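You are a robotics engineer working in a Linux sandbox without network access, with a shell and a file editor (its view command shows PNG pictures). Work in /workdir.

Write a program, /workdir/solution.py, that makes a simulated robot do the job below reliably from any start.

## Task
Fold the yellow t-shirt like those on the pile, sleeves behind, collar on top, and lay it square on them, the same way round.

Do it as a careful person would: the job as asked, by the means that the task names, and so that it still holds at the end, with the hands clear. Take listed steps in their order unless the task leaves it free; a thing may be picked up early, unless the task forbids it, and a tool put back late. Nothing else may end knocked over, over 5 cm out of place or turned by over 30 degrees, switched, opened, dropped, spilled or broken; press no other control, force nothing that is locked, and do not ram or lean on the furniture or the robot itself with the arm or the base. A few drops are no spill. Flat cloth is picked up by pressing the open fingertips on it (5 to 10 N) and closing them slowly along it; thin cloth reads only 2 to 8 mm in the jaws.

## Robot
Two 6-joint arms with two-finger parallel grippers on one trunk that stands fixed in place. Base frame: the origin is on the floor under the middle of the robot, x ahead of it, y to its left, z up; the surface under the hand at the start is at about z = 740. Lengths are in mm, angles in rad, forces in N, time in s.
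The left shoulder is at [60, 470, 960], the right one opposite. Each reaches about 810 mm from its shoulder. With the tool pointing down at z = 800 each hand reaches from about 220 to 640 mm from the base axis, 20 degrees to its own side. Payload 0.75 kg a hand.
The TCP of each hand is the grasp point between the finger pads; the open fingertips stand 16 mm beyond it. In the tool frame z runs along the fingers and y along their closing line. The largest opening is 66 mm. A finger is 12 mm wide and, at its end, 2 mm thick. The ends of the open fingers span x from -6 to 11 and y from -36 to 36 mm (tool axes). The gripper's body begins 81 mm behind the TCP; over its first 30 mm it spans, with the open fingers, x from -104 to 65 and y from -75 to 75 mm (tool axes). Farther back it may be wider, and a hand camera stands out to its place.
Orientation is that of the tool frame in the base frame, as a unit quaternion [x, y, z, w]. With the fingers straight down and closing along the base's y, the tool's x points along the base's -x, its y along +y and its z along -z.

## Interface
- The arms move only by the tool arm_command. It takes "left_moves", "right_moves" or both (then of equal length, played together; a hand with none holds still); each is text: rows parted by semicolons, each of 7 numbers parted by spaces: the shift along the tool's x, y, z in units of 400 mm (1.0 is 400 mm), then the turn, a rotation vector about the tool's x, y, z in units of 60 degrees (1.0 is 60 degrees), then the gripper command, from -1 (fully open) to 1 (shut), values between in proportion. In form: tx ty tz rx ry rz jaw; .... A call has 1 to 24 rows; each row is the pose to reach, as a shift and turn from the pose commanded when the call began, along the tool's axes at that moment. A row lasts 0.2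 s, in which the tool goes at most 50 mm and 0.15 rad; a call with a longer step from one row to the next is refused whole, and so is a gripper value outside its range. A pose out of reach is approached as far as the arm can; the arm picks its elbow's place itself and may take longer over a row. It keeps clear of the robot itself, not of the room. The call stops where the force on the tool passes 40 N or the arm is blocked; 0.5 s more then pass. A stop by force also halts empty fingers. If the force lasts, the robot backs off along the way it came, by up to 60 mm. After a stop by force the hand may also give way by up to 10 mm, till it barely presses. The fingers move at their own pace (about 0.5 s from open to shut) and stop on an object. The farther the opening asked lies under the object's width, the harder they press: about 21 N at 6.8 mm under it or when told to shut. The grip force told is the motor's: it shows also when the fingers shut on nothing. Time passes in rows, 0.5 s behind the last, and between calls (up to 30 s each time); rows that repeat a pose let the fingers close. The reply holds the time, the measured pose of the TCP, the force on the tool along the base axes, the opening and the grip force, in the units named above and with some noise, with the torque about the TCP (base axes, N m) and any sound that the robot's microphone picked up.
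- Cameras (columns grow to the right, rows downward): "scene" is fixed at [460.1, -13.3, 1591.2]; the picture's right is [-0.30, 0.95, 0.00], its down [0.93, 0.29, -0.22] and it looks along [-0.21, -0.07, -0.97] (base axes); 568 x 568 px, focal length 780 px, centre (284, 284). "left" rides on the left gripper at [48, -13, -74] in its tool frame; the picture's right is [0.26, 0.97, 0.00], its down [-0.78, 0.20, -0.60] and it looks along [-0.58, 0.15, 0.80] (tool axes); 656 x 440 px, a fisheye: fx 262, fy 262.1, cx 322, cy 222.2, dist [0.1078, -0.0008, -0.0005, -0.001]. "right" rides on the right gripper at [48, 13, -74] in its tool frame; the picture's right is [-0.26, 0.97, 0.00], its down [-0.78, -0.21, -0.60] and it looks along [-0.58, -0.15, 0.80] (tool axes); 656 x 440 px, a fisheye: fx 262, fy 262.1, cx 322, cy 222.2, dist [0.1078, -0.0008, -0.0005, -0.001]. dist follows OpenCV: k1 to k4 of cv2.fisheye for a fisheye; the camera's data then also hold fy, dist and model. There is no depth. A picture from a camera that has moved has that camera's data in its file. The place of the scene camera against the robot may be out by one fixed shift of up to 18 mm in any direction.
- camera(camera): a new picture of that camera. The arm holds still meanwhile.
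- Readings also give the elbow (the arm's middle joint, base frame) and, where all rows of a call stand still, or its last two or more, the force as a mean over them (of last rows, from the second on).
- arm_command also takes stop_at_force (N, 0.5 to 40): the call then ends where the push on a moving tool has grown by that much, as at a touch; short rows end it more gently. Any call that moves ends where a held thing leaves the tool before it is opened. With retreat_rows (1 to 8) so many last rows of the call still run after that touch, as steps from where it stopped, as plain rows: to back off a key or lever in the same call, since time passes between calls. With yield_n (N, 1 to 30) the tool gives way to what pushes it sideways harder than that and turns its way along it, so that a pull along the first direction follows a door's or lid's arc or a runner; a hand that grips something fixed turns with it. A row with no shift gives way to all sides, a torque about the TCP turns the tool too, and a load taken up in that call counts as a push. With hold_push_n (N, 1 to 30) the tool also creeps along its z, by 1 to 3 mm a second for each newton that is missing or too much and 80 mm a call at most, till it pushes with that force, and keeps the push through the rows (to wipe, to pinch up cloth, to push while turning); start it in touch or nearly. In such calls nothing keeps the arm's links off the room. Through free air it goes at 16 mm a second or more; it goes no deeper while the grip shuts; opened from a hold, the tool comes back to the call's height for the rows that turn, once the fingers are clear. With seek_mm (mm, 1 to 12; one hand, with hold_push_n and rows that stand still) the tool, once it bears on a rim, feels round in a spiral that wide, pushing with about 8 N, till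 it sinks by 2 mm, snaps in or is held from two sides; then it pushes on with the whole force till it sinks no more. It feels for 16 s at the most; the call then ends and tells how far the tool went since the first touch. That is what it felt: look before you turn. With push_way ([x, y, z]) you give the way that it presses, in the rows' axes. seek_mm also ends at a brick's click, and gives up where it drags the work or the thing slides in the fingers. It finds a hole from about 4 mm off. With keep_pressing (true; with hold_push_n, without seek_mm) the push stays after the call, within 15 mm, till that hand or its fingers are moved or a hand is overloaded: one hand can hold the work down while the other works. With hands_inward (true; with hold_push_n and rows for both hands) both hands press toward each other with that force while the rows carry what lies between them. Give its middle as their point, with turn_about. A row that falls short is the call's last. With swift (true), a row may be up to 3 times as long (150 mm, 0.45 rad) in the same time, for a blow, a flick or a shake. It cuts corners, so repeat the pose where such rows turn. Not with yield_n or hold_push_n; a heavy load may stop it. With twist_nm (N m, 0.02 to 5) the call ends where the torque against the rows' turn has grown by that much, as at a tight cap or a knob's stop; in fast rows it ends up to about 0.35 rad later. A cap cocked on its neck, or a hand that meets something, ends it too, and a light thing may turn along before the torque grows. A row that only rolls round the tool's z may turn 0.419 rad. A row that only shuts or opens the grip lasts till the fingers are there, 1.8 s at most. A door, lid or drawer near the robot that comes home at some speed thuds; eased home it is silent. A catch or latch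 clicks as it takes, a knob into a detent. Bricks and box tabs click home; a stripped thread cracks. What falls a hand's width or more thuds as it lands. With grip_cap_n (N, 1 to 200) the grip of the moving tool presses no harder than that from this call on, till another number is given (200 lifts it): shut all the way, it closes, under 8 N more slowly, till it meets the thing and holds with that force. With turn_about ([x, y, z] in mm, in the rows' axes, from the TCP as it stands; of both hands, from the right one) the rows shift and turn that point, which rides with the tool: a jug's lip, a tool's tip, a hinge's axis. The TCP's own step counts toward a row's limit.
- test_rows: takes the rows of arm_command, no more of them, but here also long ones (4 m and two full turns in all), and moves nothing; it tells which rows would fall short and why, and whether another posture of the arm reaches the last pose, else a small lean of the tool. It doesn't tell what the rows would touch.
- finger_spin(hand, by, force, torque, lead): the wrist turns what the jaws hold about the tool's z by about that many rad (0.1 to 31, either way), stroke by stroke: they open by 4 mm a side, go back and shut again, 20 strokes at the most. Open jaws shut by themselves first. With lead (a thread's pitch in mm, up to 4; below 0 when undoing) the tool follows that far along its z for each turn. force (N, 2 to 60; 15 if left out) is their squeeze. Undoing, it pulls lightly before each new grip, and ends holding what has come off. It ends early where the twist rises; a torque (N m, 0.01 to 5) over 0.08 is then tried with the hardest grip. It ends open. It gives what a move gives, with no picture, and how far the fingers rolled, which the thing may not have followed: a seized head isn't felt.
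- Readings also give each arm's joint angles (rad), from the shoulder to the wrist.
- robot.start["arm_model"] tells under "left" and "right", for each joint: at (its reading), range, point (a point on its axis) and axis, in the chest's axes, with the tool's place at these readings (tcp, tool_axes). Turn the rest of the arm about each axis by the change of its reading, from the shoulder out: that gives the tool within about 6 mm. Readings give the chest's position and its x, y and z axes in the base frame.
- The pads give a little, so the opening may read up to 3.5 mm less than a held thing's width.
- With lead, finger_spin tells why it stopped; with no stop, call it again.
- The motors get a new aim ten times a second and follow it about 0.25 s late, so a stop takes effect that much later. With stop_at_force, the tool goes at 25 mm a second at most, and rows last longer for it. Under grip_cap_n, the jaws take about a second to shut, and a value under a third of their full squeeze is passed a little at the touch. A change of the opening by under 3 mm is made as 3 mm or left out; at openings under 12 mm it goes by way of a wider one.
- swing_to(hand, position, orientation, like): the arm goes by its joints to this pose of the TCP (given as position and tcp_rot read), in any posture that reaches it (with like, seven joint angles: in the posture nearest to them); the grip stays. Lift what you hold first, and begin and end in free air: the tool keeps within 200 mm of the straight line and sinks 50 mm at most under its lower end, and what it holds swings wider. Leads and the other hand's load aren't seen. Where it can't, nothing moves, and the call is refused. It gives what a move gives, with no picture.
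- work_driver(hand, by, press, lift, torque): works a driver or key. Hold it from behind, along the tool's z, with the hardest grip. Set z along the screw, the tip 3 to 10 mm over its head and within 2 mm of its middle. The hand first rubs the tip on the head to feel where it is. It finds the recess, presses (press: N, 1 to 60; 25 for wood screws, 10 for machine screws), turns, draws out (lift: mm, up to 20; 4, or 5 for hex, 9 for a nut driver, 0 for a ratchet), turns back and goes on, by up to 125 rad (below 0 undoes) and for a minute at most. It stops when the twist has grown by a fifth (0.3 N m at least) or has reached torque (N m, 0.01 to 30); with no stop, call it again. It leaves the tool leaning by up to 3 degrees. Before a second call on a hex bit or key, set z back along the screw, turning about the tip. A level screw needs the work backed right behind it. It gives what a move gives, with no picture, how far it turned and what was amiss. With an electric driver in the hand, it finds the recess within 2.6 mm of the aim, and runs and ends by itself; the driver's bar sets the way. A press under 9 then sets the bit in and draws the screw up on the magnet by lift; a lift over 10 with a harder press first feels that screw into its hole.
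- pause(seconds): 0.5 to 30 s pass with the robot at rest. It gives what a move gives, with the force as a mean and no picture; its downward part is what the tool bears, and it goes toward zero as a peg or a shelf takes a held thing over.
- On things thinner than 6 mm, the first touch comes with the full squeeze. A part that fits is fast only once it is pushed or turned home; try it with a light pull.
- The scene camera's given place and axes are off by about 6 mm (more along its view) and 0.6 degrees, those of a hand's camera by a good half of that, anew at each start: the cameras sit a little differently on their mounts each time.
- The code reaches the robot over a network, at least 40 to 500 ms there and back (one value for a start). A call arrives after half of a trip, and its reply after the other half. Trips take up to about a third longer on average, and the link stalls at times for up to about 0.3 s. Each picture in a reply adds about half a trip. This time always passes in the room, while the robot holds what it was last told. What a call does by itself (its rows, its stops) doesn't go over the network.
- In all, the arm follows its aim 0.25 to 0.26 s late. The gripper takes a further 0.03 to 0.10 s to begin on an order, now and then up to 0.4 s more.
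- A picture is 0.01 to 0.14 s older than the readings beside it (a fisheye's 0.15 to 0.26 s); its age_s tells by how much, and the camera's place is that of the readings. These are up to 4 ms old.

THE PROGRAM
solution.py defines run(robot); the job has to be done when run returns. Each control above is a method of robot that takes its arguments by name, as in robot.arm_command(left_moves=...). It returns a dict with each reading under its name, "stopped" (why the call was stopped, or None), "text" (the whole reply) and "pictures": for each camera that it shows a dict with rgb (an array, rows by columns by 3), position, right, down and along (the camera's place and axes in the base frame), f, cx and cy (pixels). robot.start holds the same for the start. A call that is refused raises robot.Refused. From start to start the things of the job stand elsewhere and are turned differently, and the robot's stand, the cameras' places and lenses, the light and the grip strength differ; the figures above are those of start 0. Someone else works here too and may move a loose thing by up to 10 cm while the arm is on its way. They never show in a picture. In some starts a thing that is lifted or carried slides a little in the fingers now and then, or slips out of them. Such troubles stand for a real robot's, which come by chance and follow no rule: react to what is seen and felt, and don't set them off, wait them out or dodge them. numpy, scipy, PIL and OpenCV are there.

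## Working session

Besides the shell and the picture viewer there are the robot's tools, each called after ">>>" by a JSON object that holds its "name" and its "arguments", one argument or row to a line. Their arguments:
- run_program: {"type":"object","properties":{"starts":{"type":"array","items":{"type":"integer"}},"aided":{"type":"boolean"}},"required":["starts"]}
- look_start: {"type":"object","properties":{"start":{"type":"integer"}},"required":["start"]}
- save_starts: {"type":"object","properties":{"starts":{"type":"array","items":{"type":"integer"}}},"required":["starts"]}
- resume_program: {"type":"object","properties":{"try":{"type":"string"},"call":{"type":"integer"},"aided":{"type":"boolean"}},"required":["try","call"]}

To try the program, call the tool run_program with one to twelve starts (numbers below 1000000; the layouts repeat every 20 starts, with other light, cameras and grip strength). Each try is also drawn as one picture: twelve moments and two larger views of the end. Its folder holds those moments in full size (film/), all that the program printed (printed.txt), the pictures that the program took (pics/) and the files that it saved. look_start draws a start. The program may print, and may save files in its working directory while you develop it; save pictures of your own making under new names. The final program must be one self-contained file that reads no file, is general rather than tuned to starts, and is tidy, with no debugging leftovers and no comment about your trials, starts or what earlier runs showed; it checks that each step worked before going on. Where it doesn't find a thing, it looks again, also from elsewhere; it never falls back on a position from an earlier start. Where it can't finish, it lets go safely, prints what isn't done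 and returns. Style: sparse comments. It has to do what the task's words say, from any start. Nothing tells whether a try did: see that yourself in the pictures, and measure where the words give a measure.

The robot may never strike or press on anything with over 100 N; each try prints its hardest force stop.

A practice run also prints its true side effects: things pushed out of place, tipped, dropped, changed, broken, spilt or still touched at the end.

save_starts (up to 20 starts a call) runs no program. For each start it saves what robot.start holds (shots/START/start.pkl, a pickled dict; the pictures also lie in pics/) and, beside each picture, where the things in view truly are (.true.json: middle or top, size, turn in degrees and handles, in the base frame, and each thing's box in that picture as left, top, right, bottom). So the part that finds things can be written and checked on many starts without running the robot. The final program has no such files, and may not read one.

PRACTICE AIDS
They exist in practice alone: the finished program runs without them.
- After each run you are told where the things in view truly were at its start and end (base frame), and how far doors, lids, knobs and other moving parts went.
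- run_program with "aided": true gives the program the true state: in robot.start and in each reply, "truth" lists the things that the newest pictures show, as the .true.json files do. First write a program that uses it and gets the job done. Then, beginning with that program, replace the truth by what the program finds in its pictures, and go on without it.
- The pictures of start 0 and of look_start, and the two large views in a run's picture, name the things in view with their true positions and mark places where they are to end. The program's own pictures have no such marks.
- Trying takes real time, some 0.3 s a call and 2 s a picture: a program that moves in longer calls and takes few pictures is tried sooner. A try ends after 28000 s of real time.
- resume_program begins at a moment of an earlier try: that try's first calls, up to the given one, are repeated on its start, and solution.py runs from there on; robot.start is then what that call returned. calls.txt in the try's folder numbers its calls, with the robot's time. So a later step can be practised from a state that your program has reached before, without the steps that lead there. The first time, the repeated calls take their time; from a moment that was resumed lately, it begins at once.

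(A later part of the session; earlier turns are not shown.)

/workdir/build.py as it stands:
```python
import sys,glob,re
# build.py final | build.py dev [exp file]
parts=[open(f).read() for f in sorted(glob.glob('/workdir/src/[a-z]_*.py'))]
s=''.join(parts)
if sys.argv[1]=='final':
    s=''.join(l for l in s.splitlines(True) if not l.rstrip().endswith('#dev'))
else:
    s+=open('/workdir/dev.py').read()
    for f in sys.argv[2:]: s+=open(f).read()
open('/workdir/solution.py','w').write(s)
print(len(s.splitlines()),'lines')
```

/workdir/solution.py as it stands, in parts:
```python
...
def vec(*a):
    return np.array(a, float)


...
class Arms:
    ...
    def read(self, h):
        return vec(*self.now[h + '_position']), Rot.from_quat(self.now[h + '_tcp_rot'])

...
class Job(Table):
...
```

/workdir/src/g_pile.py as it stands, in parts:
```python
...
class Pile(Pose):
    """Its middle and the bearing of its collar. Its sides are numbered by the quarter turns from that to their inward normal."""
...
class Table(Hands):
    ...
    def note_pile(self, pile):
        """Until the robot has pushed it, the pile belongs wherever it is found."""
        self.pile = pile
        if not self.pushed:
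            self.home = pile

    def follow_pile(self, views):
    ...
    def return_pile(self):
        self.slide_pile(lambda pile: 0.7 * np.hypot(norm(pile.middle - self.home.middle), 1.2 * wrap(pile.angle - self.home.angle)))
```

```bash
cd /workdir && python - <<'E'
p='src/g_pile.py'; s=open(p).read()
old='''        if not self.pushed:
            self.home = pile
'''
assert s.count(old)==1
s=s.replace(old,'''        if pile and not self.pushed:
            self.home = pile
            # The table reaches at least as far as the pile lies, even if its edge was not seen.
            self.edges[3] = min(self.edges[3], pile.middle[1] - 125)
''')
open(p,'w').write(s)
E
python build.py final && diff old/final060.py solution.py; grep -n "^def vec" -A2 solution.py; grep -n "^class Pose" -A8 solution.py; grep -n "self.home" solution.py; cp old/final060.py prev060.py
timeout 150 python - <<'E'
import numpy as np, solution as S, prev060 as O
for M in (O,S):
    for e3,home in ((-500,(478,-435,-7.)),(-500,(400,-525,-20.)),(-700,(478,-435,-7.))):
        t=M.Job.__new__(M.Job); t.pile=t.home=None; t.pushed=t.loaded=False; t.edges=M.vec(220,800,400,e3)
        t.note_pile(None); t.note_pile(M.Pile(M.vec(*home[:2]),home[2]))
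        t.pushed=True; t.note_pile(M.Pile(M.vec(410,-200),-45.))
        t.go=lambda *a,**k:True; t.rise=lambda h:None; t.see_pile=t.note_pile
        try: t.return_pile(); r='ok'
        except M.Trouble as e: r=str(e)
        print(M.__name__,e3,home,'->',t.edges[3],t.pile.middle.round(),round(t.pile.angle),r)
E
grep -nE "open\(|pickle|truth|imwrite|class Cut|import time|#dev" solution.py; python -m pyflakes solution.py 2>&1 | head -5; tail -12 solution.py; cp solution.py old/final061.py
```

```text
1357 lines
955c955
<         if not self.pushed:
---
>         if pile and not self.pushed:
956a957,958
>             # The table reaches at least as far as the pile lies, even if its edge was not seen.
>             self.edges[3] = min(self.edges[3], pile.middle[1] - 125)
18:def vec(*a):
19-    return np.array(a, float)
20-
54:class Pose:
55-    """A place on the table and a bearing, or an array of them."""
56-
57-    def __init__(self, middle, angle):
58-        self.middle, self.angle = middle, angle
59-
60-    def place(self, ahead, aside):
61-        return self.middle + np.asarray(ahead)[..., None] * polar(self.angle) + np.asarray(aside)[..., None] * polar(self.angle + 90)
62-
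942:        self.pile = self.home = None
956:            self.home = pile
994:        self.slide_pile(lambda pile: 0.7 * np.hypot(norm(pile.middle - self.home.middle), 1.2 * wrap(pile.angle - self.home.angle)))
prev060 -500 (478, -435, -7.0) -> -500.0 [ 489. -370.] -27 the pile does not slide to its place
prev060 -500 (400, -525, -20.0) -> -500.0 [ 401. -376.] -24 the pile does not slide to its place
prev060 -700 (478, -435, -7.0) -> -700.0 [ 478. -435.] -7 ok
solution -500 (478, -435, -7.0) -> -560.0 [ 478. -435.] -7 ok
solution -500 (400, -525, -20.0) -> -650.0 [ 401. -525.] -20 ok
solution -700 (478, -435, -7.0) -> -700.0 [ 478. -435.] -7 ok
python3.13: No module named pyflakes


def run(robot):
    job = Job(robot)
    if not (job.manage(job.calibrate, 2) and job.manage(job.find_pile, 2)):
        print('Not done: the pile was not found, so the shirt is not folded.')
    elif job.manage(job.fold_onto_pile, 20):
        print('Done: the shirt lies folded on the pile.')
    else:
        print('Not done: the shirt does not lie neatly folded on the pile.')
        if not job.manage(job.return_pile, 3):
            print('Not done: the pile is not back in its place.')
```

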